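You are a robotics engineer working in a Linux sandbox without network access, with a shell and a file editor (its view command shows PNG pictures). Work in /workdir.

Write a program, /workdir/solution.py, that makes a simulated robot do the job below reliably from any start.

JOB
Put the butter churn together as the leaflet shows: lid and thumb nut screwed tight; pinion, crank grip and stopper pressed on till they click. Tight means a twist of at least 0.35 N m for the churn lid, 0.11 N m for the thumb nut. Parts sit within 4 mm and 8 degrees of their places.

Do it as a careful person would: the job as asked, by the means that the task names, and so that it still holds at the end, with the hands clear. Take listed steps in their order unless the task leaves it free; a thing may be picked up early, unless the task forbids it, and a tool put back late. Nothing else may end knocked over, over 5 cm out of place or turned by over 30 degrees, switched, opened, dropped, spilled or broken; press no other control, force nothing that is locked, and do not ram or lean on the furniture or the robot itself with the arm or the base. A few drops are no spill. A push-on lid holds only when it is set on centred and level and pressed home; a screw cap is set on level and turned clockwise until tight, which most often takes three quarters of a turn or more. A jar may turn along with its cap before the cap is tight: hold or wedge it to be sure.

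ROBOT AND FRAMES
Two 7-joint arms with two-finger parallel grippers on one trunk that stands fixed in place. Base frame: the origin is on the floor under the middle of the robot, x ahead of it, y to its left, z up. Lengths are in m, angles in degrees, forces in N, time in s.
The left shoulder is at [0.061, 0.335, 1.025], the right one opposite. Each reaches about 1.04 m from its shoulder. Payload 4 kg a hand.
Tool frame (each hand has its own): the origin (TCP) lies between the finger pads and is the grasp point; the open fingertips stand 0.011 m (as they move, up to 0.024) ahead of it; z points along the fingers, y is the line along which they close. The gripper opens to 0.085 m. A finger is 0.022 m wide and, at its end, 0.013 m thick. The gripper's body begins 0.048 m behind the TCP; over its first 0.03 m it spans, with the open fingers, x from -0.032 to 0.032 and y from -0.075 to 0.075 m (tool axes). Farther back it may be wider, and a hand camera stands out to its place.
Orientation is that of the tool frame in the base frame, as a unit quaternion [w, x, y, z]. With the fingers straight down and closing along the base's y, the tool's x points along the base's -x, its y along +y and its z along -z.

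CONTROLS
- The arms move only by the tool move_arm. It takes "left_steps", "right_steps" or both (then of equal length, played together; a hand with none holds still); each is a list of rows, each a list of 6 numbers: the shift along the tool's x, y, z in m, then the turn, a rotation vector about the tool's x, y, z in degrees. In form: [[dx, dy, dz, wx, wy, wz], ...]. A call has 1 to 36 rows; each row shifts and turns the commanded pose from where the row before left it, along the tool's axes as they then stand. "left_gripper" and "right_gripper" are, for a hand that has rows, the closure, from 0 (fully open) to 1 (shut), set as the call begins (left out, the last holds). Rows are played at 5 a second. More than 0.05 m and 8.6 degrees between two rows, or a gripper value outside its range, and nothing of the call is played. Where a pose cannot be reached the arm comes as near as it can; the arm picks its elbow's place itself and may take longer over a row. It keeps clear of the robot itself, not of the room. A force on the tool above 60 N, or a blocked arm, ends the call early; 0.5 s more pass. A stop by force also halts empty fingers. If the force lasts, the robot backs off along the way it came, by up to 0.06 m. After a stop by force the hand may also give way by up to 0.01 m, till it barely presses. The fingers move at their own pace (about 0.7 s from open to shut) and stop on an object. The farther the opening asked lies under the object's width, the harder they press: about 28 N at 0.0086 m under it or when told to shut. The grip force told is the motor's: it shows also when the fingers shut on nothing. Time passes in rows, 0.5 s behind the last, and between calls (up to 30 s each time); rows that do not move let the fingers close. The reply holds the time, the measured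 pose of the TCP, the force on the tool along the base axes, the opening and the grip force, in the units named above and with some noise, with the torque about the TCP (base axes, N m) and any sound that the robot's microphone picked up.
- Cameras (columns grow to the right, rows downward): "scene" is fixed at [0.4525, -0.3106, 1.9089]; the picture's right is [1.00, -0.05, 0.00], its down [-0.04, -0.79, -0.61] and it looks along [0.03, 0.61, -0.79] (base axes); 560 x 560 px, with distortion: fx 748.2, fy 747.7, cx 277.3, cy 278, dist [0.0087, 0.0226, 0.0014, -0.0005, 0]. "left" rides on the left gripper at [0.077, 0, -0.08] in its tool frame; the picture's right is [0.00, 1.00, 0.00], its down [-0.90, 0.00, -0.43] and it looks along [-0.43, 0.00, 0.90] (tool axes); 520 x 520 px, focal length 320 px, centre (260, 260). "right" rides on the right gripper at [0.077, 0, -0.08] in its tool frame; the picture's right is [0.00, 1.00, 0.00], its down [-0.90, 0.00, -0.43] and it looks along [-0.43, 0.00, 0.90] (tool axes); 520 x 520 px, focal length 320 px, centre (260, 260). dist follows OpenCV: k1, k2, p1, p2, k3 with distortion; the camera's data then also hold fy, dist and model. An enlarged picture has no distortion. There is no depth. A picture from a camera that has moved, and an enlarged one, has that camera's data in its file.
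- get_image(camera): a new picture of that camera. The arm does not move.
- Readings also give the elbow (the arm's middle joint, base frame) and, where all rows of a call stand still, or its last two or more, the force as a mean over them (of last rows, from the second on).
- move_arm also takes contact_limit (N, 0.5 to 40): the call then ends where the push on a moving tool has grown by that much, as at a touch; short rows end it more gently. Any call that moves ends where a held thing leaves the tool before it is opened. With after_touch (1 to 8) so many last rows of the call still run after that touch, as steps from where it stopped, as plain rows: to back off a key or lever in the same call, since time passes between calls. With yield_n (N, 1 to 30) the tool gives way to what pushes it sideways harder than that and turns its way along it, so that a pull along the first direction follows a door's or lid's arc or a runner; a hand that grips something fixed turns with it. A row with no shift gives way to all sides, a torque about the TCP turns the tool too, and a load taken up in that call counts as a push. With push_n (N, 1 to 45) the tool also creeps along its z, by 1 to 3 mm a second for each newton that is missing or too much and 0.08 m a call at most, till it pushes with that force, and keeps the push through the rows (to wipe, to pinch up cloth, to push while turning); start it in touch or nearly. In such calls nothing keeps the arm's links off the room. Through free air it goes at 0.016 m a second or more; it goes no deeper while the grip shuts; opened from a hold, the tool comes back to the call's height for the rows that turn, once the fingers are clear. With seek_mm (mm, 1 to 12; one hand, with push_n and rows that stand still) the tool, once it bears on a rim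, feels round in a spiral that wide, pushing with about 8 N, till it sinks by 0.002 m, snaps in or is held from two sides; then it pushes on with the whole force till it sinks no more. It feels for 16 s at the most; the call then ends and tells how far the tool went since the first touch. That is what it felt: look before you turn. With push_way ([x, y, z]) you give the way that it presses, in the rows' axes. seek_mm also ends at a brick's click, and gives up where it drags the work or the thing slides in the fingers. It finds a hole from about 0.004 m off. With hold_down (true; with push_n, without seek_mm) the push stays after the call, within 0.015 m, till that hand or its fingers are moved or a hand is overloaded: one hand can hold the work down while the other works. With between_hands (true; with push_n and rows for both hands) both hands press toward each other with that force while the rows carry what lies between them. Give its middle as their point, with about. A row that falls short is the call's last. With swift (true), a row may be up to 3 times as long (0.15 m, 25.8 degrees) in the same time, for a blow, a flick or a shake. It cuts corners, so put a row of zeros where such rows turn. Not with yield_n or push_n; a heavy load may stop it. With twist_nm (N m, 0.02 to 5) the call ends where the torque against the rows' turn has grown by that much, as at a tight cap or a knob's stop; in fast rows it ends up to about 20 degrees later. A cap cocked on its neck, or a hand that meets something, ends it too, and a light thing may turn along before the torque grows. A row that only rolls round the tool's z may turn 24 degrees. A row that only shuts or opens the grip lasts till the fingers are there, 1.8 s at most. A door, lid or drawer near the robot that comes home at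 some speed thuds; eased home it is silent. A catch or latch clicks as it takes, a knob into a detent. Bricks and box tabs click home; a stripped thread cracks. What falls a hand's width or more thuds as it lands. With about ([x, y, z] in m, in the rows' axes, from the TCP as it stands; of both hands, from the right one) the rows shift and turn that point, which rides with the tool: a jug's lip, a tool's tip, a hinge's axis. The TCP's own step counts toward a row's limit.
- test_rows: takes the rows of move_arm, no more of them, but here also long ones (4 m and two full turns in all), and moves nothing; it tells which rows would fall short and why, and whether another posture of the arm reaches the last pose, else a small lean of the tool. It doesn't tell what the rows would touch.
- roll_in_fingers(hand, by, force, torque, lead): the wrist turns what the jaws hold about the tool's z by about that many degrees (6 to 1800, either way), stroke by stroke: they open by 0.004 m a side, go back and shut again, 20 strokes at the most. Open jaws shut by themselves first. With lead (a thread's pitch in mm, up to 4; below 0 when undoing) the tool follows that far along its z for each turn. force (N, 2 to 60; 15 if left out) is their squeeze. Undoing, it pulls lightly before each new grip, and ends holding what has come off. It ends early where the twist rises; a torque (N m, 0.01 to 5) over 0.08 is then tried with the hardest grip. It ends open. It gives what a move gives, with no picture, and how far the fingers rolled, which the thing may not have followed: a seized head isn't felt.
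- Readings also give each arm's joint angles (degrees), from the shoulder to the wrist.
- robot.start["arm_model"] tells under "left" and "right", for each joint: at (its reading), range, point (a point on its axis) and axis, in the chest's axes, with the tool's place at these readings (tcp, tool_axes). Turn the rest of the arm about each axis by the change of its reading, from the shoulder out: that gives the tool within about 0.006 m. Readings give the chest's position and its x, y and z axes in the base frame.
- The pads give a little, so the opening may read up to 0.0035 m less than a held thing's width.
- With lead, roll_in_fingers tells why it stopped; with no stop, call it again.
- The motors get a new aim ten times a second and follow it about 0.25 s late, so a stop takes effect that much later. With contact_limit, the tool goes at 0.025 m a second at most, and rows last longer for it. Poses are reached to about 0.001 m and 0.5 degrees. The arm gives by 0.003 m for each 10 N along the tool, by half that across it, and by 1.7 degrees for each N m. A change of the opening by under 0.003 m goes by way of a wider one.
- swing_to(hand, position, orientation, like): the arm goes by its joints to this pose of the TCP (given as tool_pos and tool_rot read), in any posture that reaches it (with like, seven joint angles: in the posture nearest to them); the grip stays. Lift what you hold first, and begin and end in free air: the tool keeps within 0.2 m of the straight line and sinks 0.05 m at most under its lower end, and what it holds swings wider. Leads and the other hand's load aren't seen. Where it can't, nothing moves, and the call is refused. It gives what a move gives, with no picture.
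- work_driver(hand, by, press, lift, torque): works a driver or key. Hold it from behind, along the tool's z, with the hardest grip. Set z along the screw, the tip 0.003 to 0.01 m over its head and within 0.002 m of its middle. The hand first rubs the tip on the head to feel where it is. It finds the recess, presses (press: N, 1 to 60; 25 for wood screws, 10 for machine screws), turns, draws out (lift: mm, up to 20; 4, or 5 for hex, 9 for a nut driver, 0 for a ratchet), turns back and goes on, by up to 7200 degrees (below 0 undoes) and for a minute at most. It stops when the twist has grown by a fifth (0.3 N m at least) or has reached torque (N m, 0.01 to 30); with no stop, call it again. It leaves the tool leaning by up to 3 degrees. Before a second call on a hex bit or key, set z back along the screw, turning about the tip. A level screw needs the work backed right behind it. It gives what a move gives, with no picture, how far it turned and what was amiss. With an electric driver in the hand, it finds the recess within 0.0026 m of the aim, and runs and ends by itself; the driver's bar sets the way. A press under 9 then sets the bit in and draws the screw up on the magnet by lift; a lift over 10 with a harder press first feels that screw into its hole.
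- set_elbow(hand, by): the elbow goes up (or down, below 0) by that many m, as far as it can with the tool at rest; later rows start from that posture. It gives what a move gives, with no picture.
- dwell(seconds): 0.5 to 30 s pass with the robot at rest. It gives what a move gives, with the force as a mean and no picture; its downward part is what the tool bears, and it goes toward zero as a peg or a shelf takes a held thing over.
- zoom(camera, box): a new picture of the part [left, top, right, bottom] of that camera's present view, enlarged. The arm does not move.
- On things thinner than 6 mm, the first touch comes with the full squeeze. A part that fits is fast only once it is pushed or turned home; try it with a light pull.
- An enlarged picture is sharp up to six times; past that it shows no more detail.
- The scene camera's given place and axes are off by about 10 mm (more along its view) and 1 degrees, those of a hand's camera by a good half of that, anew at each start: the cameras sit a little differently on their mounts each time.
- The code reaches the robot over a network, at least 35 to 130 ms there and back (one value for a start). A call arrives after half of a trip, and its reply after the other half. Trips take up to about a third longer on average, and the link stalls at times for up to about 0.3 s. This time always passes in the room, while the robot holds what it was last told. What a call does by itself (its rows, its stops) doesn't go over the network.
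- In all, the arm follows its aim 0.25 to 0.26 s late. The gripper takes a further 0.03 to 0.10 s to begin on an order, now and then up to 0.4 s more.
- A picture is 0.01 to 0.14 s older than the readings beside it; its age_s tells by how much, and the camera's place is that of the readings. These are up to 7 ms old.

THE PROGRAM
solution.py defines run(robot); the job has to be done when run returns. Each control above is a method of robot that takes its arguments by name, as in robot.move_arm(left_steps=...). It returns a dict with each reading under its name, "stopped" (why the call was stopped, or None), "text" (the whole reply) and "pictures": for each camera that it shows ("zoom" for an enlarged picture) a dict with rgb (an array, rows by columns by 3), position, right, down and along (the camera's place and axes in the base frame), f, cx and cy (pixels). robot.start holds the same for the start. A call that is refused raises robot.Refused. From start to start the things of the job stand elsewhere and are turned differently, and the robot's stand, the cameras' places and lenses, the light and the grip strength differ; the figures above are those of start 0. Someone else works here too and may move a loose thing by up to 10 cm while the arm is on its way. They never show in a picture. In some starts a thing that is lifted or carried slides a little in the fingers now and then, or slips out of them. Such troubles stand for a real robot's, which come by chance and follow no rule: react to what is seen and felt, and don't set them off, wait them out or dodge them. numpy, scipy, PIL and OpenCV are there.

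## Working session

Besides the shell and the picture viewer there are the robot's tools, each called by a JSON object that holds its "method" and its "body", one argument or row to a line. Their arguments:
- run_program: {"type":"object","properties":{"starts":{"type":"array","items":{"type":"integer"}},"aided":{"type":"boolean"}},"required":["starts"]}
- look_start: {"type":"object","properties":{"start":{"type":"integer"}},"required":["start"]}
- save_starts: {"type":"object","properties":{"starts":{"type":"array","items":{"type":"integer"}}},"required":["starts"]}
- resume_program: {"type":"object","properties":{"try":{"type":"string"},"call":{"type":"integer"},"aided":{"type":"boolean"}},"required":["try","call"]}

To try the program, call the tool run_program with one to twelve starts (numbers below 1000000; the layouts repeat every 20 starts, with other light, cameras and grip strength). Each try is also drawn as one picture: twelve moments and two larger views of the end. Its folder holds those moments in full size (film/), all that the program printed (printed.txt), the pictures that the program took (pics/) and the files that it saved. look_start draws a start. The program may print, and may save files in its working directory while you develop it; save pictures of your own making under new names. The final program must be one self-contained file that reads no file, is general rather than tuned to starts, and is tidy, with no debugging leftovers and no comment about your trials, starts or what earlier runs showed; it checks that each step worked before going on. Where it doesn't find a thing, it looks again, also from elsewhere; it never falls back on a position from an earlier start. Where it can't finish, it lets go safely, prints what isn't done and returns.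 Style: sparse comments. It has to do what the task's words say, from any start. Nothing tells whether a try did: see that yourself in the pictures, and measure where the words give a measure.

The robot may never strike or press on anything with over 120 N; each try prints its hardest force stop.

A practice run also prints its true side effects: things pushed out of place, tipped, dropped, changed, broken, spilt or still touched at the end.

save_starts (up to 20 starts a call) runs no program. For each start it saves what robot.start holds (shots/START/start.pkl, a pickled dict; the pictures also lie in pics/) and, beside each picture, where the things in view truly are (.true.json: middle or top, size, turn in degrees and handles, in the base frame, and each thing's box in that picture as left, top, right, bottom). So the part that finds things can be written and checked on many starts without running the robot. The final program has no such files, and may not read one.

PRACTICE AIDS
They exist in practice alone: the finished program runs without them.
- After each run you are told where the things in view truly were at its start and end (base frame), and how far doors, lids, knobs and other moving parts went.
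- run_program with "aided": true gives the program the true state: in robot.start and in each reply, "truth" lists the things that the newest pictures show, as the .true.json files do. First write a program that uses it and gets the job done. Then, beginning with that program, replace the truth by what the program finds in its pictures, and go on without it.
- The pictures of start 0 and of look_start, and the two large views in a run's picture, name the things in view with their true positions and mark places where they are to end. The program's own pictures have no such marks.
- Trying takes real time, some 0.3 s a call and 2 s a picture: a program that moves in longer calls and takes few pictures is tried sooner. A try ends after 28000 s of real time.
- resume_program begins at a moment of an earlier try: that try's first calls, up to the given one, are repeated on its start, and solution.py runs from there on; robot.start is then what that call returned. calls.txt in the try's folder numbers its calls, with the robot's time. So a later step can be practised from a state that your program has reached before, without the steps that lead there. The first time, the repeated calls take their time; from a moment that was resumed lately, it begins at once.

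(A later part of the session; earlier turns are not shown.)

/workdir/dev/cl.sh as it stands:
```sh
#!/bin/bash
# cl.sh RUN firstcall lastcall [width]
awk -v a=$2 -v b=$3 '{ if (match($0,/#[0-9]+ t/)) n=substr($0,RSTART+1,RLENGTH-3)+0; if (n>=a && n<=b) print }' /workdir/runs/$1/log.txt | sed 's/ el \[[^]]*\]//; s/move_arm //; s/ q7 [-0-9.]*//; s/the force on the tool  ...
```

```bash
cd /workdir && dev/cl.sh 028_start20 238 261 165 | grep -v "{2} "; echo; dev/cl.sh 028_start20 494 530 165 | grep -v "{2} "
```

```text
 #241 t488.5 {11, gripper: 0.612} (507.6,396.5,817.4 yaw -54.9 tilt 40.2) F [-0.2, 0.4, 0.4] Tz 0.04 w 0.0331
 AT crank (535.4,452.2,751.0 yaw -55.0 tilt 90.2) mid [0.5394 0.4185 0.7511]
 TRUTH churn crank [0.54, 0.417, 0.751] -55.0 tilt 90 [0.739, 0.762]
 #243 t495.0 {3, cl: 6} (518.0,403.3,802.9 yaw -54.8 tilt 40.2) F [0.0, -0.1, 0.0] Tz -0.01 w 0.0331
 #244 t497.8 {11, cl: 6} (538.3,417.6,774.3 yaw -55.3 tilt 39.9) F [-2.0, -1.4, 5.0] Tz -0.02 w 0.0331
 #245 t499.2 {1, gripper: 1.0} (539.1,418.7,773.3 yaw -55.3 tilt 39.9) F [0.4, -0.2, -0.2] Tz 0.03 w 0.0003
 #246 t500.4 {1, gripper: 0.635} (539.4,418.7,773.8 yaw -55.3 tilt 39.9) F [0.5, 0.2, 0.7] Tz 0.0 w 0.0308
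! pick Trouble('the fingers missed it')
> pick crank
 #247 t502.1 {5} (498.5,389.8,832.4 yaw -55.2 tilt 39.7) F [-0.2, -0.7, 1.1] Tz 0.02 w 0.0308
 #248 t508.9 {31, gripper: 0.612} (508.4,397.3,816.7 yaw 124.9 tilt 40.1) F [0.5, -0.7, 0.4] Tz 0.01 w 0.0328
 AT crank (547.2,460.4,750.7 yaw -50.3 tilt 89.9) mid [0.5541 0.4271 0.7508]
 TRUTH churn crank [0.554, 0.426, 0.751] -50.0 tilt 90 [0.739, 0.762]
 #251 t516.2 {3} (497.9,389.6,832.5 yaw 125.0 tilt 40.3) F [0.0, 0.4, -0.5] Tz 0.05 w 0.0328
 #252 t523.0 {31, gripper: 0.612} (520.9,400.2,815.0 yaw -50.3 tilt 43.8) F [-0.7, -0.5, -0.5] Tz 0.0 w 0.0328
 AT crank (547.3,460.3,750.8 yaw -50.7 tilt 90.3) mid [0.554 0.427 0.751]
 TRUTH churn crank [0.554, 0.426, 0.751] -50.0 tilt 90 [0.739, 0.762]
 #254 t529.6 {3, cl: 6} (531.9,408.0,800.0 yaw -50.8 tilt 43.8) F [-0.1, 0.6, 0.7] Tz 0.02 w 0.0328
 #255 t532.1 {10, cl: 6} (551.6,424.7,774.8 yaw -50.9 tilt 43.7) F [0.2, 0.1, 0.9] Tz 0.01 w 0.0328 stopped in row 10 : TOUCH
! pick Trouble('the fingers met something')
> pick crank
 #256 t533.8 {5} (507.9,388.8,833.1 yaw -50.9 tilt 43.7) F [-0.3, 0.6, -0.4] Tz 0.0 w 0.0328
 #257 t540.8 {32, gripper: 0.612} (518.7,397.8,812.3 yaw 129.4 tilt 48.1) F [0.1, -0.3, 0.1] Tz -0.01 w 0.0328
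 AT crank (547.2,460.7,750.7 yaw -50.2 tilt 89.9) mid [0.5542 0.4274 0.7508]
 TRUTH churn crank [0.554, 0.426, 0.751] -50.0 tilt 90 [0.739, 0.762]
 #259 t546.8 {3, cl: 6} (531.0,407.5,798.2 yaw 129.8 tilt 48.2) F [0.2, 0.4, -0.7] Tz 0.01 w 0.0328
 #260 t549.2 {10, cl: 6} (551.2,424.1,775.0 yaw 129.8 tilt 48.2) F [0.5, 0.3, 1.3] Tz 0.01 w 0.0328 stopped in row 9 : TOUCH
! pick Trouble('the fingers met something')
> pick crank
 #261 t551.0 {5} (499.6,381.4,833.7 yaw 129.8 tilt 48.2) F [0.7, 0.3, 0.4] Tz -0.02 w 0.0328

 #497 t1196.2 {33, gripper: 0.647} (498.7,684.2,807.9 yaw -37.1 tilt 44.3) F [-0.6, -0.1, 0.2] Tz -0.02 w 0.0303
 AT dasher (353.3,792.1,778.9 yaw 142.8 tilt 102.4) mid [0.4164 0.7445 0.7614]
 TRUTH churn dasher [0.415, 0.745, 0.765] 143.0 tilt 102 [0.717, 0.812]
 #499 t1208.4 {3, cl: 6} (485.7,692.9,794.2 yaw -37.1 tilt 44.3) F [-1.0, 0.1, 0.4] Tz 0.01 w 0.0303
 #500 t1210.7 {10, cl: 6} (469.5,705.3,772.4 yaw -37.1 tilt 44.3) F [0.3, -0.5, 0.4] Tz -0.02 w 0.0303 stopped in row 9 : TOUCH
! pick Trouble('the fingers met something')
> pick dasher
 #501 t1213.5 {10} (564.1,634.4,895.5 yaw -37.1 tilt 44.1) F [-0.4, -0.3, 0.5] Tz 0.03 w 0.0303
 #502 t1216.0 {9, gripper: 0.647} (496.5,684.1,809.2 yaw -36.5 tilt 43.7) F [-0.4, -0.9, 0.4] Tz 0.0 w 0.0303
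 AT dasher (353.5,792.2,779.3 yaw 142.6 tilt 102.4) mid [0.4167 0.7446 0.7619]
 TRUTH churn dasher [0.415, 0.745, 0.765] 143.0 tilt 102 [0.717, 0.812]
 #504 t1228.1 {3, cl: 6} (485.5,692.7,794.7 yaw -37.1 tilt 43.7) F [-1.0, 0.8, 0.8] Tz 0.01 w 0.0303
 #505 t1230.4 {10, cl: 6} (467.7,706.2,772.5 yaw -37.1 tilt 43.7) F [0.4, 0.2, 0.2] Tz 0.01 w 0.0303 stopped in row 9 : TOUCH
! pick Trouble('the fingers met something')
> pick dasher
 #506 t1233.3 {10} (562.9,634.3,894.5 yaw -37.1 tilt 43.7) F [0.3, 0.0, 0.6] Tz -0.04 w 0.0303
 #508 t1236.7 {9, gripper: 0.647} (476.4,699.3,824.4 yaw -36.9 tilt 20.0) F [0.0, 0.0, -0.1] Tz 0.0 w 0.0303
 AT dasher (354.2,791.4,779.3 yaw 143.3 tilt 102.3) mid [0.4174 0.7437 0.762 ]
 TRUTH churn dasher [0.415, 0.745, 0.765] 143.0 tilt 102 [0.717, 0.812]
 #510 t1248.0 {3, cl: 6} (471.4,703.4,804.8 yaw -36.9 tilt 20.0) F [0.8, 0.1, -0.5] Tz 0.0 w 0.0303
 #511 t1250.4 {10, cl: 6} (462.0,711.1,773.8 yaw -36.9 tilt 20.0) F [-0.9, -0.5, 1.2] Tz -0.05 w 0.0303 stopped in row 9 : TOUCH
! pick Trouble('the fingers met something')
> pick dasher
 #512 t1252.1 {4} (476.6,700.1,821.1 yaw -37.0 tilt 20.0) F [0.1, 0.1, 0.1] Tz -0.03 w 0.0303
 #513 t1259.5 {34, gripper: 0.647} (487.8,689.4,817.5 yaw 143.2 tilt 32.3) F [-0.5, 0.1, 0.3] Tz 0.03 w 0.0303
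 AT dasher (354.8,790.6,780.3 yaw 143.7 tilt 102.0) mid [0.4181 0.743  0.7634]
 TRUTH churn dasher [0.415, 0.745, 0.765] 143.0 tilt 102 [0.717, 0.812]
 #515 t1271.4 {3, cl: 6} (480.5,695.4,800.7 yaw 143.1 tilt 32.2) F [0.7, 0.2, -0.1] Tz 0.0 w 0.0303
 #516 t1273.8 {10, cl: 6} (466.1,706.2,773.5 yaw 143.1 tilt 32.2) F [-0.3, -0.2, 1.2] Tz -0.01 w 0.0303 stopped in row 9 : TOUCH
! pick Trouble('the fingers met something')
> pick dasher
 #517 t1276.1 {7} (528.2,660.0,896.8 yaw 143.1 tilt 32.2) F [0.4, 0.0, -0.3] Tz 0.02 w 0.0303
 #518 t1283.3 {33, gripper: 0.647} (452.7,717.3,829.0 yaw -36.9 tilt 4.1) F [-0.9, 0.3, 0.4] Tz 0.01 w 0.0303
 AT dasher (354.3,791.7,779.0 yaw 143.0 tilt 101.8) mid [0.4175 0.7438 0.7625]
 TRUTH churn dasher [0.415, 0.745, 0.765] 143.0 tilt 102 [0.717, 0.812]
 #520 t1295.1 {3, cl: 6} (453.3,717.6,807.7 yaw -36.9 tilt 4.1) F [-0.1, -0.3, 0.0] Tz -0.01 w 0.0303
 #521 t1297.7 {10, cl: 6} (455.2,715.6,771.9 yaw -36.9 tilt 4.1) F [0.0, -1.4, 5.0] Tz 0.01 w 0.0302
 #522 t1298.9 {1, gripper: 1.0} (455.5,716.0,772.7 yaw -37.3 tilt 4.5) F [-0.6, -1.6, 7.7] Tz 0.03 w 0.0082
 #523 t1300.5 {5} (455.4,715.5,798.3 yaw -37.4 tilt 4.6) F [-0.8, 0.5, -0.7] Tz 0.01 w 0.0082
 grip dasher s=0.46 skew 95.7 (-128.1,-0.0,-4.8 yaw 179.7 tilt 95.7) False
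> put_down
 #526 t1310.8 {27} (536.5,267.3,811.9 yaw -89.2 tilt 6.2) F [0.3, 0.1, -0.9] Tz 0.0 w 0.0082
 #527 t1313.5 {11, cl: 3} (537.2,267.3,771.9 yaw -89.3 tilt 6.3) F [0.2, -0.2, 0.4] Tz -0.02 w 0.0082 stopped in row 11 : TOUCH
 #528 t1314.5 {1, gripper: 0.668} (537.2,267.3,771.9 yaw -89.3 tilt 6.3) F [-0.2, -0.1, 0.4] Tz -0.01 w 0.0285
> pick dasher
 #529 t1315.9 {4} (537.2,261.7,820.3 yaw -89.3 tilt 6.3) F [0.6, 0.5, 0.8] Tz 0.01 w 0.0285
 #530 t1319.3 {9, gripper: 0.647} (535.2,212.6,805.9 yaw -90.1 tilt 47.9) F [0.0, 0.0, 0.5] Tz 0.0 w 0.0295
 AT dasher (535.5,399.2,778.9 yaw 90.8 tilt 102.2) mid [0.537  0.3201 0.7618]
 TRUTH churn dasher [0.537, 0.321, 0.765] 91.0 tilt 102 [0.717, 0.812]
```

```bash
cd /workdir && cat > dev/bl.sh <<'E'
#!/bin/bash
# bl.sh RUN a b : only picks, grips and put-downs
/workdir/dev/cl.sh $1 $2 $3 220 | grep "AT \|TRUTH\|grip \w* s=\|^ *!\|gripper: 1.0\|cl: 3\|stopped in row [0-9]* *: [^T]\|reach" | sed 's/ mid .*//; s/ Tz [-0-9.]*//; s/ F \[[^]]*\]//; s/ t[0-9.]* {/ {/' | cut -c1-${4:-130}
E
chmod +x dev/bl.sh; dev/bl.sh 028_start21 100 190; echo; dev/bl.sh 028_start21 385 450
```

```text
 AT stopper (586.2,343.4,739.5 yaw 0.3 tilt 0.0)
 TRUTH stopper [0.585, 0.343, 0.754] -139.0 tilt 0 [0.74, 0.768]
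 #106 {1, gripper: 1.0} (586.7,342.8,775.2 yaw -40.1 tilt 0.1) w 0.021
 grip stopper s=0.78 skew 0.5 (-1.1,0.0,-35.6 yaw 40.4 tilt 0.5) True
 #110 {11, cl: 3} (587.6,342.5,774.9 yaw -40.1 tilt 0.5) w 0.021 stopped in row 11 : TOUCH
 AT grip (791.4,262.0,739.5 yaw 0.1 tilt 0.0)
 TRUTH crank grip [0.79, 0.261, 0.762] 10.0 tilt 0 [0.74, 0.784]
 #118 {1, gripper: 1.0} (789.9,264.8,787.6 yaw -49.9 tilt 7.9) w 0.0256
 grip grip s=0.59 skew 8.4 (-3.9,-0.1,-48.0 yaw 50.3 tilt 8.4) True
  AT grip (383.7,657.6,749.9 yaw -86.4 tilt 84.5)
  TRUTH crank grip [0.384, 0.635, 0.752] 0.0 tilt 84 [0.732, 0.772]
 AT grip (384.1,657.6,749.9 yaw -86.7 tilt 84.4)
 TRUTH crank grip [0.384, 0.635, 0.752] 0.0 tilt 84 [0.732, 0.772]
 #144 {1, gripper: 1.0} (386.3,618.0,767.5 yaw -86.9 tilt 24.1) w 0.0256
 grip grip s=0.59 skew 62.2 (-28.9,0.0,-31.2 yaw 0.3 tilt 62.2) False
 #148 {11, cl: 3} (380.9,609.3,768.4 yaw -119.9 tilt 21.9) w 0.0256 stopped in row 11 : TOUCH
 AT grip (400.6,643.1,749.8 yaw -119.1 tilt 84.4)
 TRUTH crank grip [0.389, 0.623, 0.752] -34.0 tilt 84 [0.732, 0.772]
 #156 {1, gripper: 1.0} (380.7,609.1,767.0 yaw -119.0 tilt 24.0) w 0.0258
 grip grip s=0.58 skew 62.2 (-28.7,0.3,-30.4 yaw 0.1 tilt 62.2) False
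 #160 {11, cl: 3} (380.1,609.2,767.9 yaw -119.8 tilt 21.8) w 0.0258 stopped in row 11 : TOUCH
 AT grip (400.1,642.7,749.8 yaw -121.1 tilt 84.4)
 TRUTH crank grip [0.388, 0.623, 0.752] -35.0 tilt 84 [0.732, 0.772]
 #168 {1, gripper: 1.0} (380.8,610.9,768.3 yaw -120.9 tilt 24.1) w 0.0255
 grip grip s=0.60 skew 61.9 (-26.1,0.2,-30.6 yaw -0.2 tilt 61.9) False
 #172 {11, cl: 3} (381.4,610.6,769.0 yaw -120.0 tilt 22.0) w 0.0255 stopped in row 10 : TOUCH
 AT grip (400.5,641.6,749.9 yaw -120.1 tilt 84.4)
 TRUTH crank grip [0.388, 0.622, 0.752] -34.0 tilt 84 [0.732, 0.772]
 #180 {1, gripper: 1.0} (380.6,607.1,766.7 yaw -120.1 tilt 24.2) w 0.0256
 grip grip s=0.57 skew 61.9 (-29.2,0.2,-30.5 yaw 0.5 tilt 61.9) False
 #184 {11, cl: 3} (379.0,608.1,767.7 yaw -120.1 tilt 22.0) w 0.0256 stopped in row 10 : TOUCH
 AT grip (399.7,641.9,749.7 yaw -120.5 tilt 84.4)
 TRUTH crank grip [0.387, 0.622, 0.752] -34.0 tilt 84 [0.732, 0.772]

 #386 {1, gripper: 1.0} (630.7,290.6,764.3 yaw -135.2 tilt 48.1) w 0.0272
 grip nut s=0.78 skew 132.0 (-6.0,0.1,-8.5 yaw -63.6 tilt 132.0) False
 #390 {11, cl: 3} (644.5,263.0,764.0 yaw -150.5 tilt 48.0) w 0.0272
 AT nut (654.1,268.8,763.2 yaw 156.5 tilt 179.8)
 TRUTH thumb nut [0.653, 0.268, 0.751] 6.0 tilt 180 [0.74, 0.762]
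 #397 {1, gripper: 1.0} (643.9,262.0,765.3 yaw -149.8 tilt 48.0) w 0.0272
 grip nut s=0.80 skew 132.3 (-5.9,0.1,-10.1 yaw -63.5 tilt 132.3) False
 #401 {11, cl: 3} (641.1,261.8,765.4 yaw -150.5 tilt 47.9) w 0.0272
 AT nut (651.6,268.0,763.2 yaw -173.7 tilt 179.8)
 TRUTH thumb nut [0.651, 0.268, 0.751] 6.0 tilt 180 [0.74, 0.762]
 #408 {1, gripper: 1.0} (640.7,262.4,764.3 yaw -150.1 tilt 47.9) w 0.0269
 grip nut s=0.80 skew 132.3 (-6.8,0.1,-9.5 yaw -33.2 tilt 132.3) False
 #412 {11, cl: 3} (642.1,262.3,764.1 yaw -150.5 tilt 47.8) w 0.0269
 AT nut (652.7,268.8,763.1 yaw -174.3 tilt 179.8)
 TRUTH thumb nut [0.652, 0.268, 0.751] 6.0 tilt 180 [0.74, 0.762]
 #420 {1, gripper: 1.0} (642.4,263.7,764.0 yaw -149.8 tilt 48.3) w 0.0274
 grip nut s=0.79 skew 132.0 (-6.2,0.0,-8.8 yaw -33.5 tilt 132.0) False
 #424 {11, cl: 3} (642.7,263.3,764.3 yaw -151.0 tilt 48.1) w 0.0274
 AT nut (652.5,269.2,763.0 yaw -174.0 tilt 179.8)
 TRUTH thumb nut [0.652, 0.269, 0.751] 6.0 tilt 180 [0.74, 0.762]
 #431 {1, gripper: 1.0} (644.3,264.7,765.4 yaw -150.1 tilt 48.0) w 0.0271
 grip nut s=0.78 skew 132.1 (-4.2,0.1,-8.5 yaw -33.2 tilt 132.1) False
 #436 {11, cl: 3} (643.5,263.7,766.2 yaw -150.1 tilt 48.0) w 0.0271
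 AT nut (651.9,268.5,763.2 yaw -172.7 tilt 179.8)
 TRUTH thumb nut [0.651, 0.268, 0.752] 7.0 tilt 180 [0.741, 0.763]
 #443 {1, gripper: 1.0} (641.5,261.8,765.2 yaw -150.1 tilt 48.0) w 0.0272
 grip nut s=0.79 skew 132.4 (-5.8,-0.0,-9.9 yaw -31.1 tilt 132.4) False
 #448 {11, cl: 3} (641.3,262.0,765.3 yaw -151.7 tilt 47.6) w 0.0272 stopped in row 11 : TOUCH
```

```bash
cd /workdir && dev/bl.sh 028_start23 430 500; echo; dev/bl.sh 028_start25 60 125
```

```text
 AT dasher (304.9,655.8,778.7 yaw 140.3 tilt 101.5)
 TRUTH churn dasher [0.363, 0.608, 0.765] -40.0 tilt 102 [0.717, 0.812]
 #439 {1, gripper: 1.0} (401.9,574.4,769.4 yaw -40.2 tilt 4.1) w 0.0081
 grip dasher s=0.50 skew 106.1 (-126.4,-0.3,19.2 yaw 179.0 tilt 106.1) False
 #443 {11, cl: 3} (436.8,670.8,769.4 yaw -30.0 tilt 4.0) w 0.0081
 AT dasher (418.1,680.8,756.2 yaw -132.4 tilt 77.4)
 TRUTH churn dasher [0.393, 0.697, 0.765] -30.0 tilt 102 [0.717, 0.812]
 AT dasher (326.1,734.1,780.8 yaw 150.1 tilt 102.0)
 TRUTH churn dasher [0.393, 0.697, 0.765] -30.0 tilt 102 [0.717, 0.812]
 AT dasher (326.5,733.9,779.7 yaw 148.5 tilt 102.5)
 TRUTH churn dasher [0.393, 0.697, 0.765] -30.0 tilt 102 [0.717, 0.812]
 #454 {1, gripper: 1.0} (441.9,666.4,767.4 yaw -30.2 tilt 27.8) w 0.0079
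 grip dasher s=0.61 skew 75.8 (-124.6,-0.4,-51.0 yaw 0.5 tilt 75.8) False
 #458 {11, cl: 3} (442.6,666.8,769.7 yaw -30.0 tilt 26.4) w 0.0079
 AT dasher (418.6,679.8,756.7 yaw -131.9 tilt 77.5)
 TRUTH churn dasher [0.393, 0.695, 0.765] -30.0 tilt 102 [0.717, 0.812]
 AT dasher (326.7,733.2,780.7 yaw 149.4 tilt 102.0)
 TRUTH churn dasher [0.393, 0.695, 0.765] -30.0 tilt 102 [0.717, 0.812]
 AT dasher (327.3,732.3,780.1 yaw 149.1 tilt 102.4)
 TRUTH churn dasher [0.393, 0.695, 0.765] -30.0 tilt 102 [0.717, 0.812]
 #469 {1, gripper: 1.0} (442.4,665.5,768.4 yaw -29.9 tilt 23.9) w 0.008
 grip dasher s=0.63 skew 79.3 (-127.2,-0.3,-43.6 yaw -0.7 tilt 79.3) False
 #473 {11, cl: 3} (443.1,668.4,770.4 yaw -30.2 tilt 22.8) w 0.008
 AT dasher (419.0,680.9,756.6 yaw -132.3 tilt 77.5)
 TRUTH churn dasher [0.394, 0.697, 0.765] -30.0 tilt 102 [0.717, 0.812]
 AT dasher (327.2,734.1,780.7 yaw 149.8 tilt 102.0)
 TRUTH churn dasher [0.394, 0.697, 0.765] -30.0 tilt 102 [0.717, 0.812]
 AT dasher (327.6,733.5,780.1 yaw 148.6 tilt 102.4)
 TRUTH churn dasher [0.394, 0.697, 0.765] -30.0 tilt 102 [0.717, 0.812]
 #485 {1, gripper: 1.0} (442.5,666.8,768.8 yaw -30.1 tilt 24.1) w 0.0081
 grip dasher s=0.64 skew 79.3 (-126.5,-0.0,-43.8 yaw -0.3 tilt 79.3) False
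 #489 {11, cl: 3} (442.8,668.0,771.2 yaw -29.8 tilt 22.7) w 0.0081
 AT dasher (328.4,732.6,780.2 yaw 148.9 tilt 102.5)
 TRUTH churn dasher [0.394, 0.696, 0.765] -30.0 tilt 102 [0.717, 0.812]
 #496 {1, gripper: 1.0} (443.8,665.3,768.1 yaw -29.7 tilt 24.1) w 0.008
 grip dasher s=0.57 skew 78.6 (-127.5,-0.2,-44.0 yaw -0.3 tilt 78.6) False
 #500 {11, cl: 3} (443.6,666.8,768.9 yaw -29.7 tilt 23.7) w 0.008

 AT stopper (327.0,720.5,739.9 yaw -0.1 tilt 0.0)
 TRUTH stopper [0.328, 0.719, 0.754] 75.0 tilt 0 [0.74, 0.768]
 #89 {1, gripper: 1.0} (327.1,720.4,776.5 yaw 20.0 tilt 0.1) w 0.0207
 grip stopper s=0.76 skew 1.0 (0.9,0.5,-37.5 yaw -20.1 tilt 1.0) True
  AT stopper (482.9,454.1,767.1 yaw 179.9 tilt 179.6)
  TRUTH stopper [0.483, 0.454, 0.754] 67.0 tilt 180 [0.74, 0.768]
 AT stopper (482.5,454.6,767.0 yaw 180.0 tilt 179.2)
 TRUTH stopper [0.483, 0.454, 0.754] 67.0 tilt 180 [0.74, 0.768]
 #103 {1, gripper: 1.0} (477.0,448.9,767.2 yaw -135.2 tilt 32.1) w 0.0207
 grip stopper s=0.77 skew 148.6 (-6.6,0.5,-4.8 yaw -49.2 tilt 148.6) False
 #107 {11, cl: 3} (540.5,374.4,767.3 yaw -120.3 tilt 31.2) w 0.0207
 AT stopper (544.2,381.7,767.8 yaw -179.5 tilt 179.7)
 TRUTH stopper [0.544, 0.381, 0.754] 82.0 tilt 180 [0.74, 0.768]
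 #114 {1, gripper: 1.0} (541.9,370.2,765.4 yaw -105.5 tilt 47.9) w 0.0208
 grip stopper s=0.80 skew 133.9 (-4.4,0.6,-11.3 yaw -78.6 tilt 133.9) False
 #118 {11, cl: 3} (538.9,370.7,770.7 yaw -120.9 tilt 46.3) w 0.0208
 AT stopper (543.8,384.8,767.8 yaw 179.6 tilt 179.8)
 TRUTH stopper [0.544, 0.384, 0.754] 72.0 tilt 180 [0.74, 0.768]
 #125 {1, gripper: 1.0} (541.0,374.3,765.5 yaw -104.7 tilt 48.1) w 0.0207
```

```bash
cd /workdir && grep -n "stopped in row [0-9]* ([a-z ]*): [^t]\|stopped in row [0-9]* ([a-z ]*): the [^f]\|out of reach" runs/028_start25/log.txt | grep -v "^[0-9]*: *!" | sed 's/move_arm //; s/steps: //' | cut -c1-330; dev/cl.sh 028_start25 640 662 150 | grep -v "{2} "
```

```text
354: #341 t604.6 {33} (493.9,404.1,852.3 yaw -35.1 tilt 46.5) F [1.1, -0.8, 2.6] Tz -0.01 w 0.0256 q7 -82.0 el [0.12, 0.66, 1.27] the left upper arm leant on something, up to 59 N stopped in row 31 (left hand): the arm was blocked (upper arm on something outside); the commanded pose is now the measured one
411: #382 t697.5 {5, gripper: 0.415} (468.3,417.7,817.1 yaw -32.2 tilt 38.9) F [0.0, 0.1, -0.6] Tz 0.03 w 0.0501 q7 -50.5 el [0.12, 0.66, 1.27] the left upper arm leant on something, up to 68 N stopped in row 5 (left hand): the arm was blocked (upper arm on something outside); the commanded pose is now the measured one
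429: #395 t732.3 {36, gripper: 0.415} (444.8,519.8,893.1 yaw -89.9 tilt 15.6) F [0.4, -0.2, 0.2] Tz -0.02 w 0.0496 q7 -175.5 el [0.46, 0.29, 1.13] left hand out of reach, approached as far as the arm can: row 27 (row 27: joint 6, 7 at its end (1 is at the shoulder); short by 0.002 m and 5.0 degrees)
441: #403 t747.7 {20} (474.1,463.2,845.8 yaw -98.6 tilt 0.3) F [-0.5, 0.4, 0.0] Tz 0.02 w 0.0272 q7 -175.3 el [0.45, 0.18, 1.02] left hand out of reach, approached as far as the arm can: row 4 (row 4: joint 6, 7 at its end (1 is at the shoulder); short by 0.007 m and 2.0 degrees)
447: #406 t750.9 {14, gripper: 0.576} (474.2,462.9,860.2 yaw -98.6 tilt 0.3) F [0.0, 0.9, -0.3] Tz 0.01 w 0.0363 q7 -175.3 el [0.46, 0.18, 1.03] left hand out of reach, approached as far as the arm can: row 1 (row 1: joint 6, 7 at its end (1 is at the shoulder); short by 0.022 m and 4.0 degrees)
532: #476 t995.6 {19} (595.6,233.6,834.1 yaw -46.7 tilt 44.6) F [0.0, -0.4, 0.0] Tz -0.01 w 0.0124 q7 -174.5 el [0.26, 0.05, 1.27] left hand out of reach, approached as far as the arm can: row 17 (row 17: the arm would meet the other arm; short by 0.008 m and 0.0 degrees)
800: #683 t1652.1 {29, gripper: 0.521} (408.7,578.5,960.7 yaw 170.5 tilt 29.4) F [0.5, -0.3, 0.1] Tz -0.02 w 0.0401 q7 37.2 el [-0.0, 0.53, 1.39] the left upper arm leant on something, up to 70 N stopped in row 13 (left hand): the arm was blocked; the commanded pose is now the measured one
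831: #702 t1722.7 {22, gripper: 0.521} (417.8,547.9,922.7 yaw -172.1 tilt 31.8) F [0.1, 0.0, -0.5] Tz 0.03 w 0.0401 q7 -30.3 el [0.01, 0.54, 1.38] the left upper arm leant on something, up to 24 N stopped in row 6 (left hand): the arm was blocked (upper arm on something outside); the commanded pose is now the measured one
930: #793 t1935.9 {25} (436.5,466.2,819.8 yaw -31.8 tilt 37.6) F [1.9, -1.1, 2.1] Tz 0.04 w 0.0268 q7 -78.6 el [0.09, 0.64, 1.31] the left upper arm leant on something, up to 64 N stopped in row 25 (left hand): the arm was blocked (upper arm on something outside); the commanded pose is now the measured one
1053:EVENTS stopper FAIL@319 it cannot be grasped squarely grip@341:T stopped in row 31 (lef grip OK t84 22 nut@382:T stopped in row 5 (left nut@395:T out of reach nut OK t180 36 nut FAIL@403 out of reach crank@406:T out of reach crank@449:T the fingers missed it crank@476:T out of reach crank OK t90 169 gear OK t0 13 pinion@651
 #644 t1515.9 {34, gripper: 0.521} (473.0,540.4,814.8 yaw -142.9 tilt 36.1) F [-0.6, -0.2, -0.3] Tz 0.01 w 0.0401
 AT pinion (508.1,577.5,750.3 yaw 128.5 tilt 90.2) mid [0.5146 0.5699 0.7502]
 TRUTH pinion gear [0.349, 0.521, 0.75] 49.0 tilt 0 [0.74, 0.76]
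 #646 t1519.9 {4} (453.2,523.7,850.4 yaw -142.9 tilt 36.1) F [-0.3, 0.1, 0.1] Tz 0.01 w 0.0401
 #647 t1526.3 {29, gripper: 0.521} (496.9,590.6,822.4 yaw -49.7 tilt 23.9) F [1.2, 1.2, 0.3] Tz 0.03 w 0.0401
 AT pinion (520.0,575.7,749.5 yaw -51.4 tilt 90.2) mid [0.5121 0.5696 0.7495]
 TRUTH pinion gear [0.349, 0.521, 0.75] 49.0 tilt 0 [0.74, 0.76]
 #649 t1531.1 {7} (462.5,631.6,942.4 yaw -49.7 tilt 23.8) F [-0.1, 0.2, 0.4] Tz -0.03 w 0.0401
 #650 t1536.7 {25, gripper: 0.521} (473.7,538.9,815.7 yaw -141.8 tilt 35.9) F [0.2, -0.9, 0.0] Tz 0.0 w 0.0401
 AT pinion (508.3,577.4,750.0 yaw 130.1 tilt 90.1) mid [0.5145 0.5696 0.75  ]
 TRUTH pinion gear [0.349, 0.521, 0.75] 49.0 tilt 0 [0.74, 0.76]
! pick Trouble('it does not stay in place')
> pick pinion
 #652 t1541.4 {3} (461.8,530.5,835.7 yaw -141.8 tilt 35.9) F [0.6, -0.7, 0.0] Tz -0.02 w 0.0401
 #653 t1547.8 {29, gripper: 0.521} (498.4,589.6,821.5 yaw -51.3 tilt 23.7) F [0.0, -0.3, -0.7] Tz 0.02 w 0.0401
 AT pinion (519.9,576.0,749.7 yaw -51.6 tilt 90.2) mid [0.512  0.5699 0.7496]
 TRUTH pinion gear [0.349, 0.521, 0.75] 49.0 tilt 0 [0.74, 0.76]
 #655 t1552.2 {7} (465.4,632.5,942.4 yaw -51.3 tilt 23.7) F [0.6, 1.0, 0.1] Tz -0.02 w 0.0401
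 #656 t1558.0 {26, gripper: 0.521} (472.5,540.4,815.5 yaw -142.4 tilt 35.8) F [0.6, -0.9, 0.1] Tz 0.0 w 0.0401
 AT pinion (506.9,576.6,750.5 yaw 134.2 tilt 90.1) mid [0.5131 0.5688 0.7505]
 TRUTH pinion gear [0.349, 0.521, 0.75] 49.0 tilt 0 [0.74, 0.76]
 #658 t1562.4 {4} (453.0,524.4,850.1 yaw -142.5 tilt 35.8) F [-0.1, 0.4, 0.0] Tz 0.01 w 0.0401
 #659 t1568.8 {29, gripper: 0.521} (496.5,589.0,822.8 yaw -51.8 tilt 24.0) F [-1.2, -1.0, 0.3] Tz -0.01 w 0.0401
 AT pinion (519.9,576.2,749.6 yaw 41.7 tilt 90.2) mid [0.5121 0.57   0.7496]
 TRUTH pinion gear [0.349, 0.521, 0.75] 49.0 tilt 0 [0.74, 0.76]
! pick Trouble('it does not stay in place')
> pick pinion
 #661 t1573.8 {7} (462.6,631.7,943.9 yaw -51.8 tilt 24.1) F [-0.8, 0.0, 0.5] Tz 0.03 w 0.0401
 #662 t1579.5 {25, gripper: 0.521} (473.7,539.8,815.7 yaw -141.7 tilt 36.0) F [0.2, -1.0, -0.7] Tz -0.01 w 0.0401
 AT pinion (508.2,577.5,750.0 yaw 133.3 tilt 90.2) mid [0.5145 0.5697 0.75  ]
 TRUTH pinion gear [0.349, 0.521, 0.75] 49.0 tilt 0 [0.74, 0.76]
```

```bash
cd /workdir && dev/cl.sh 028_start25 376 407 260 | grep -v "{2} "; dev/bl.sh 028_start25 430 610 | head -50
```

```text
 #377 t681.7 {33} (514.0,394.8,811.1 yaw 150.2 tilt 26.4) F [-0.8, 0.1, -1.1] Tz 0.01 w 0.0269
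 #378 t684.4 {11, cl: 3} (514.0,395.1,770.5 yaw 150.2 tilt 26.4) F [0.6, 0.4, 0.2] Tz 0.01 w 0.0269 stopped in row 11 : TOUCH
 #379 t685.5 {1, gripper: 0.448} (514.0,395.1,770.5 yaw 150.2 tilt 26.4) F [-0.6, 0.2, -0.4] Tz -0.01 w 0.0465
> pick nut
 #380 t687.1 {4} (534.9,382.8,819.3 yaw 150.1 tilt 26.2) F [0.3, -1.0, -1.3] Tz 0.01 w 0.0473
 #381 t695.1 {36, gripper: 0.415} (455.2,429.8,818.0 yaw -39.7 tilt 39.2) F [-0.8, 0.4, 0.0] Tz -0.01 w 0.0501
 #382 t697.5 {5, gripper: 0.415} (468.3,417.7,817.1 yaw -32.2 tilt 38.9) F [0.0, 0.1, -0.6] Tz 0.03 w 0.0501 the left upper arm leant on something, up to 68 N stopped in row 5 : the arm was blocked (upper arm on something outside); the commanded pose is now th
! pick Trouble('stopped in row 5 : the arm was blocked (upper arm on something outside); the commanded pose is now the measured one')
> pick nut
 #383 t698.8 {3} (467.0,418.7,819.9 yaw -32.0 tilt 38.9) F [-0.1, 0.3, -1.6] Tz 0.01 w 0.0501
 #384 t705.3 {29, gripper: 0.415} (455.0,429.1,809.4 yaw 150.0 tilt 44.0) F [0.4, 0.1, -0.1] Tz 0.02 w 0.0501
 AT nut (516.5,396.2,753.5 yaw -121.9 tilt 89.9) mid [0.5071 0.402  0.7535]
 TRUTH thumb nut [0.61, 0.241, 0.751] 29.0 tilt 0 [0.74, 0.762]
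 #386 t709.2 {3, cl: 6} (470.3,424.7,794.6 yaw 148.5 tilt 44.0) F [0.7, 0.2, -0.2] Tz -0.02 w 0.0501
 #387 t712.0 {11, cl: 6} (494.3,410.0,766.0 yaw 148.5 tilt 44.0) F [-0.4, 0.8, 0.5] Tz -0.02 w 0.0501
 #388 t713.1 {1, gripper: 1.0} (494.2,409.8,766.0 yaw 148.5 tilt 44.0) F [0.5, 0.1, 0.2] Tz 0.01 w 0.0265
 #389 t714.7 {5} (493.7,409.7,795.7 yaw 148.5 tilt 44.0) F [0.4, 0.9, -0.4] Tz -0.02 w 0.0265
 grip nut s=0.91 skew 45.6 (-10.4,0.4,-28.0 yaw 20.8 tilt 45.6) False
> put_down
 #391 t720.5 {17} (447.9,490.2,808.5 yaw 104.5 tilt 41.6) F [0.7, -0.8, -0.5] Tz 0.02 w 0.0265
 #392 t723.2 {11, cl: 3} (448.1,489.4,768.1 yaw 104.5 tilt 41.6) F [-1.2, -0.6, -0.2] Tz 0.0 w 0.0265 stopped in row 11 : TOUCH
 #393 t724.2 {1, gripper: 0.453} (448.1,489.4,768.1 yaw 104.7 tilt 41.6) F [0.1, 0.0, 1.1] Tz 0.02 w 0.0463
> pick nut
 #394 t726.3 {5} (459.7,445.9,819.2 yaw 104.6 tilt 41.6) F [-0.7, 0.0, 0.1] Tz 0.0 w 0.0463
 #395 t732.3 {36, gripper: 0.415} (444.8,519.8,893.1 yaw -89.9 tilt 15.6) F [0.4, -0.2, 0.2] Tz -0.02 w 0.0496 left hand out of reach, approached as far as the arm can: row 27 (row 27: joint 6, 7 at its end (1 is at the shoulder); short by 0.002 m and 5.0 degr
! pick Trouble('out of reach')
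> pick nut
 #396 t735.2 {9, gripper: 0.415} (445.0,500.8,833.2 yaw -110.2 tilt 0.4) F [-0.5, -0.5, -0.2] Tz 0.01 w 0.0496
 AT nut (445.2,499.9,739.9 yaw -0.6 tilt 0.0) mid [0.4452 0.4999 0.7509]
 TRUTH thumb nut [0.61, 0.241, 0.751] 29.0 tilt 0 [0.74, 0.762]
 #398 t739.5 {3, cl: 6} (445.0,499.8,813.4 yaw -110.2 tilt 0.4) F [0.5, -0.2, 0.0] Tz -0.02 w 0.0496
 #399 t742.2 {11, cl: 6} (445.2,500.0,774.2 yaw -110.2 tilt 0.4) F [0.1, -0.4, 0.4] Tz 0.02 w 0.0496
 #400 t743.4 {1, gripper: 1.0} (445.3,500.0,774.3 yaw -110.2 tilt 0.4) F [0.1, -0.1, 0.1] Tz 0.0 w 0.0272
 #401 t745.0 {5} (445.5,500.0,804.8 yaw -110.2 tilt 0.4) F [-0.6, 0.4, 0.3] Tz -0.02 w 0.0272
 grip nut s=0.80 skew 0.4 (0.3,0.3,-34.6 yaw 109.1 tilt 0.4) True
> put_down
 #403 t747.7 {20} (474.1,463.2,845.8 yaw -98.6 tilt 0.3) F [-0.5, 0.4, 0.0] Tz 0.02 w 0.0272 left hand out of reach, approached as far as the arm can: row 4 (row 4: joint 6, 7 at its end (1 is at the shoulder); short by 0.007 m and 2.0 degrees)
! put_down Trouble('out of reach')
#404 t748.9 {1, gripper: 0.0} (474.0,463.2,845.8 yaw -98.6 tilt 0.2) F [-1.1, -0.8, -0.2] Tz -0.01 w 0.0853
===== crank
> pick crank
 #405 t750.2 {3} (474.1,463.3,860.7 yaw -98.6 tilt 0.2) F [0.7, -0.2, 0.7] Tz 0.02 w 0.0853
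 #406 t750.9 {14, gripper: 0.576} (474.2,462.9,860.2 yaw -98.6 tilt 0.3) F [0.0, 0.9, -0.3] Tz 0.01 w 0.0363 left hand out of reach, approached as far as the arm can: row 1 (row 1: joint 6, 7 at its end (1 is at the shoulder); short by 0.022 m and 4.0 degrees)
! pick Trouble('out of reach')
> pick crank
 #407 t757.8 {31, gripper: 0.576} (535.9,305.4,826.2 yaw 130.3 tilt 0.3) F [-0.9, -0.3, 0.3] Tz 0.0 w 0.0357
 AT crank (519.1,324.5,739.9 yaw -50.1 tilt 0.0) mid [0.5383 0.3014 0.7559]
 TRUTH churn crank [0.539, 0.301, 0.756] -50.0 tilt 0 [0.74, 0.772]
 AT crank (631.2,256.8,750.8 yaw -163.4 tilt 90.1)
 TRUTH churn crank [0.539, 0.301, 0.756] -50.0 tilt 0 [0.74, 0.772]
 #435 {1, gripper: 1.0} (605.7,236.1,772.4 yaw -163.3 tilt 19.8) w 0.0121
 grip crank s=0.49 skew 91.6 (15.1,-3.1,-24.3 yaw -178.2 tilt 91.6) False
 #439 {11, cl: 3} (599.3,244.0,773.4 yaw -43.3 tilt 47.8) w 0.0121
 AT crank (639.7,252.3,750.7 yaw 136.0 tilt 89.9)
 TRUTH churn crank [0.539, 0.301, 0.756] -50.0 tilt 0 [0.74, 0.772]
 AT crank (596.1,294.4,750.7 yaw -43.8 tilt 90.0)
 TRUTH churn crank [0.539, 0.301, 0.756] -50.0 tilt 0 [0.74, 0.772]
 #448 {1, gripper: 1.0} (605.1,259.9,773.1 yaw -44.1 tilt 48.0) w 0.0
! pick Trouble('the fingers missed it')
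 AT crank (596.3,294.9,750.1 yaw -44.7 tilt 89.8)
 TRUTH churn crank [0.539, 0.301, 0.756] -50.0 tilt 0 [0.74, 0.772]
 AT crank (596.3,295.4,751.5 yaw -44.5 tilt 90.0)
 TRUTH churn crank [0.539, 0.301, 0.756] -50.0 tilt 0 [0.74, 0.772]
 #460 {1, gripper: 1.0} (624.3,281.3,769.3 yaw -44.3 tilt 12.2) w 0.0119
 grip crank s=0.46 skew 79.7 (-26.5,-3.7,1.9 yaw -0.7 tilt 79.7) False
 #464 {11, cl: 3} (596.5,232.5,771.7 yaw -54.5 tilt 35.6) w 0.0119
 AT crank (588.4,262.3,751.9 yaw -53.8 tilt 90.4)
 TRUTH churn crank [0.539, 0.301, 0.756] -50.0 tilt 0 [0.74, 0.772]
 AT crank (589.1,262.2,750.3 yaw -53.8 tilt 90.2)
 TRUTH churn crank [0.539, 0.301, 0.756] -50.0 tilt 0 [0.74, 0.772]
 #473 {1, gripper: 1.0} (618.5,245.2,773.8 yaw -53.7 tilt 28.0) w 0.0127
 grip crank s=0.49 skew 91.2 (12.4,-3.0,-39.6 yaw 168.5 tilt 91.2) False
 #476 {19} (595.6,233.6,834.1 yaw -46.7 tilt 44.6) w 0.0124 left hand out of reach, approached as far as the arm can: row 17 (row 
! put_down Trouble('out of reach')
 #478 {11, cl: 3} (593.3,242.2,777.8 yaw -76.0 tilt 47.2) w 0.0124
 AT crank (603.4,282.5,750.6 yaw -73.0 tilt 90.1)
 TRUTH churn crank [0.539, 0.301, 0.756] -50.0 tilt 0 [0.74, 0.772]
 AT crank (603.4,282.9,750.6 yaw -72.9 tilt 90.2)
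 TRUTH churn crank [0.539, 0.301, 0.756] -50.0 tilt 0 [0.74, 0.772]
 #487 {1, gripper: 1.0} (623.9,257.9,772.3 yaw -72.6 tilt 19.7) w 0.0122
 grip crank s=0.53 skew 90.1 (13.8,-3.0,-25.0 yaw -164.2 tilt 90.1) False
 #491 {11, cl: 3} (601.7,247.8,773.6 yaw -73.1 tilt 46.1) w 0.0122
 AT crank (609.9,285.6,750.7 yaw -74.8 tilt 90.1)
 TRUTH churn crank [0.539, 0.301, 0.756] -50.0 tilt 0 [0.74, 0.772]
 AT crank (609.6,286.0,750.5 yaw -74.5 tilt 90.3)
 TRUTH churn crank [0.539, 0.301, 0.756] -50.0 tilt 0 [0.74, 0.772]
 #500 {1, gripper: 1.0} (629.0,259.8,772.2 yaw -74.6 tilt 20.0) w 0.0125
 grip crank s=0.50 skew 91.8 (14.7,-2.8,-28.8 yaw -175.6 tilt 91.8) False
 #504 {11, cl: 3} (600.6,245.6,774.2 yaw -73.9 tilt 47.6) w 0.0119
 AT crank (606.0,283.9,750.6 yaw -73.6 tilt 90.1)
 TRUTH churn crank [0.539, 0.301, 0.756] -50.0 tilt 0 [0.74, 0.772]
 AT crank (606.2,284.5,750.3 yaw -73.4 tilt 90.3)
 TRUTH churn crank [0.539, 0.301, 0.756] -50.0 tilt 0 [0.74, 0.772]
 #513 {1, gripper: 1.0} (626.8,258.7,772.1 yaw -73.5 tilt 20.1) w 0.0118
 grip crank s=0.31 skew 70.2 (-30.5,-4.2,-24.8 yaw -0.0 tilt 70.2) False
 #517 {11, cl: 3} (597.5,226.7,771.3 yaw -45.2 tilt 26.1) w 0.0118
 AT crank (590.2,263.0,751.5 yaw -44.9 tilt 90.1)
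 TRUTH churn crank [0.539, 0.301, 0.756] -50.0 tilt 0 [0.74, 0.772]
```

```bash
cd /workdir; ls; ls dev; wc -l dev/[a-g]*_*.py; df -h /workdir | tail -1
```

```text
dev
dev_old_ctx3
pics
runs
shots
solution.py
start0
v
a_geom.py
b2_parts.py
b_shapes.py
bl.sh
c2_search.py
c_vision.py
cl.sh
d_hand.py
e0.py
e1.py
e10.py
e11.py
e12.py
e13.py
e2.py
e3.py
e4.py
e5.py
e6.py
e7.py
e8.py
e9.py
ed.py
f_bench.py
g_job.py
geo.py
lg.sh
lib0.py
mk.py
off.py
ortho.py
ov.py
sum.py
t1.py
t10.py
t11.py
t12.py
t13.py
t14.py
t15.py
t16.py
t17.py
t18.py
t19.py
t2.py
t20.py
t21.py
t22.py
t23.py
t3.py
t4.py
t5.py
t6.py
t7.py
t8.py
t9.py
z_dev.py
   87 dev/a_geom.py
   87 dev/b2_parts.py
  144 dev/b_shapes.py
  144 dev/c2_search.py
  175 dev/c_vision.py
  241 dev/d_hand.py
  393 dev/f_bench.py
  318 dev/g_job.py
 1589 total
/dev/vda        252G  2.0G   80G   3% /
```

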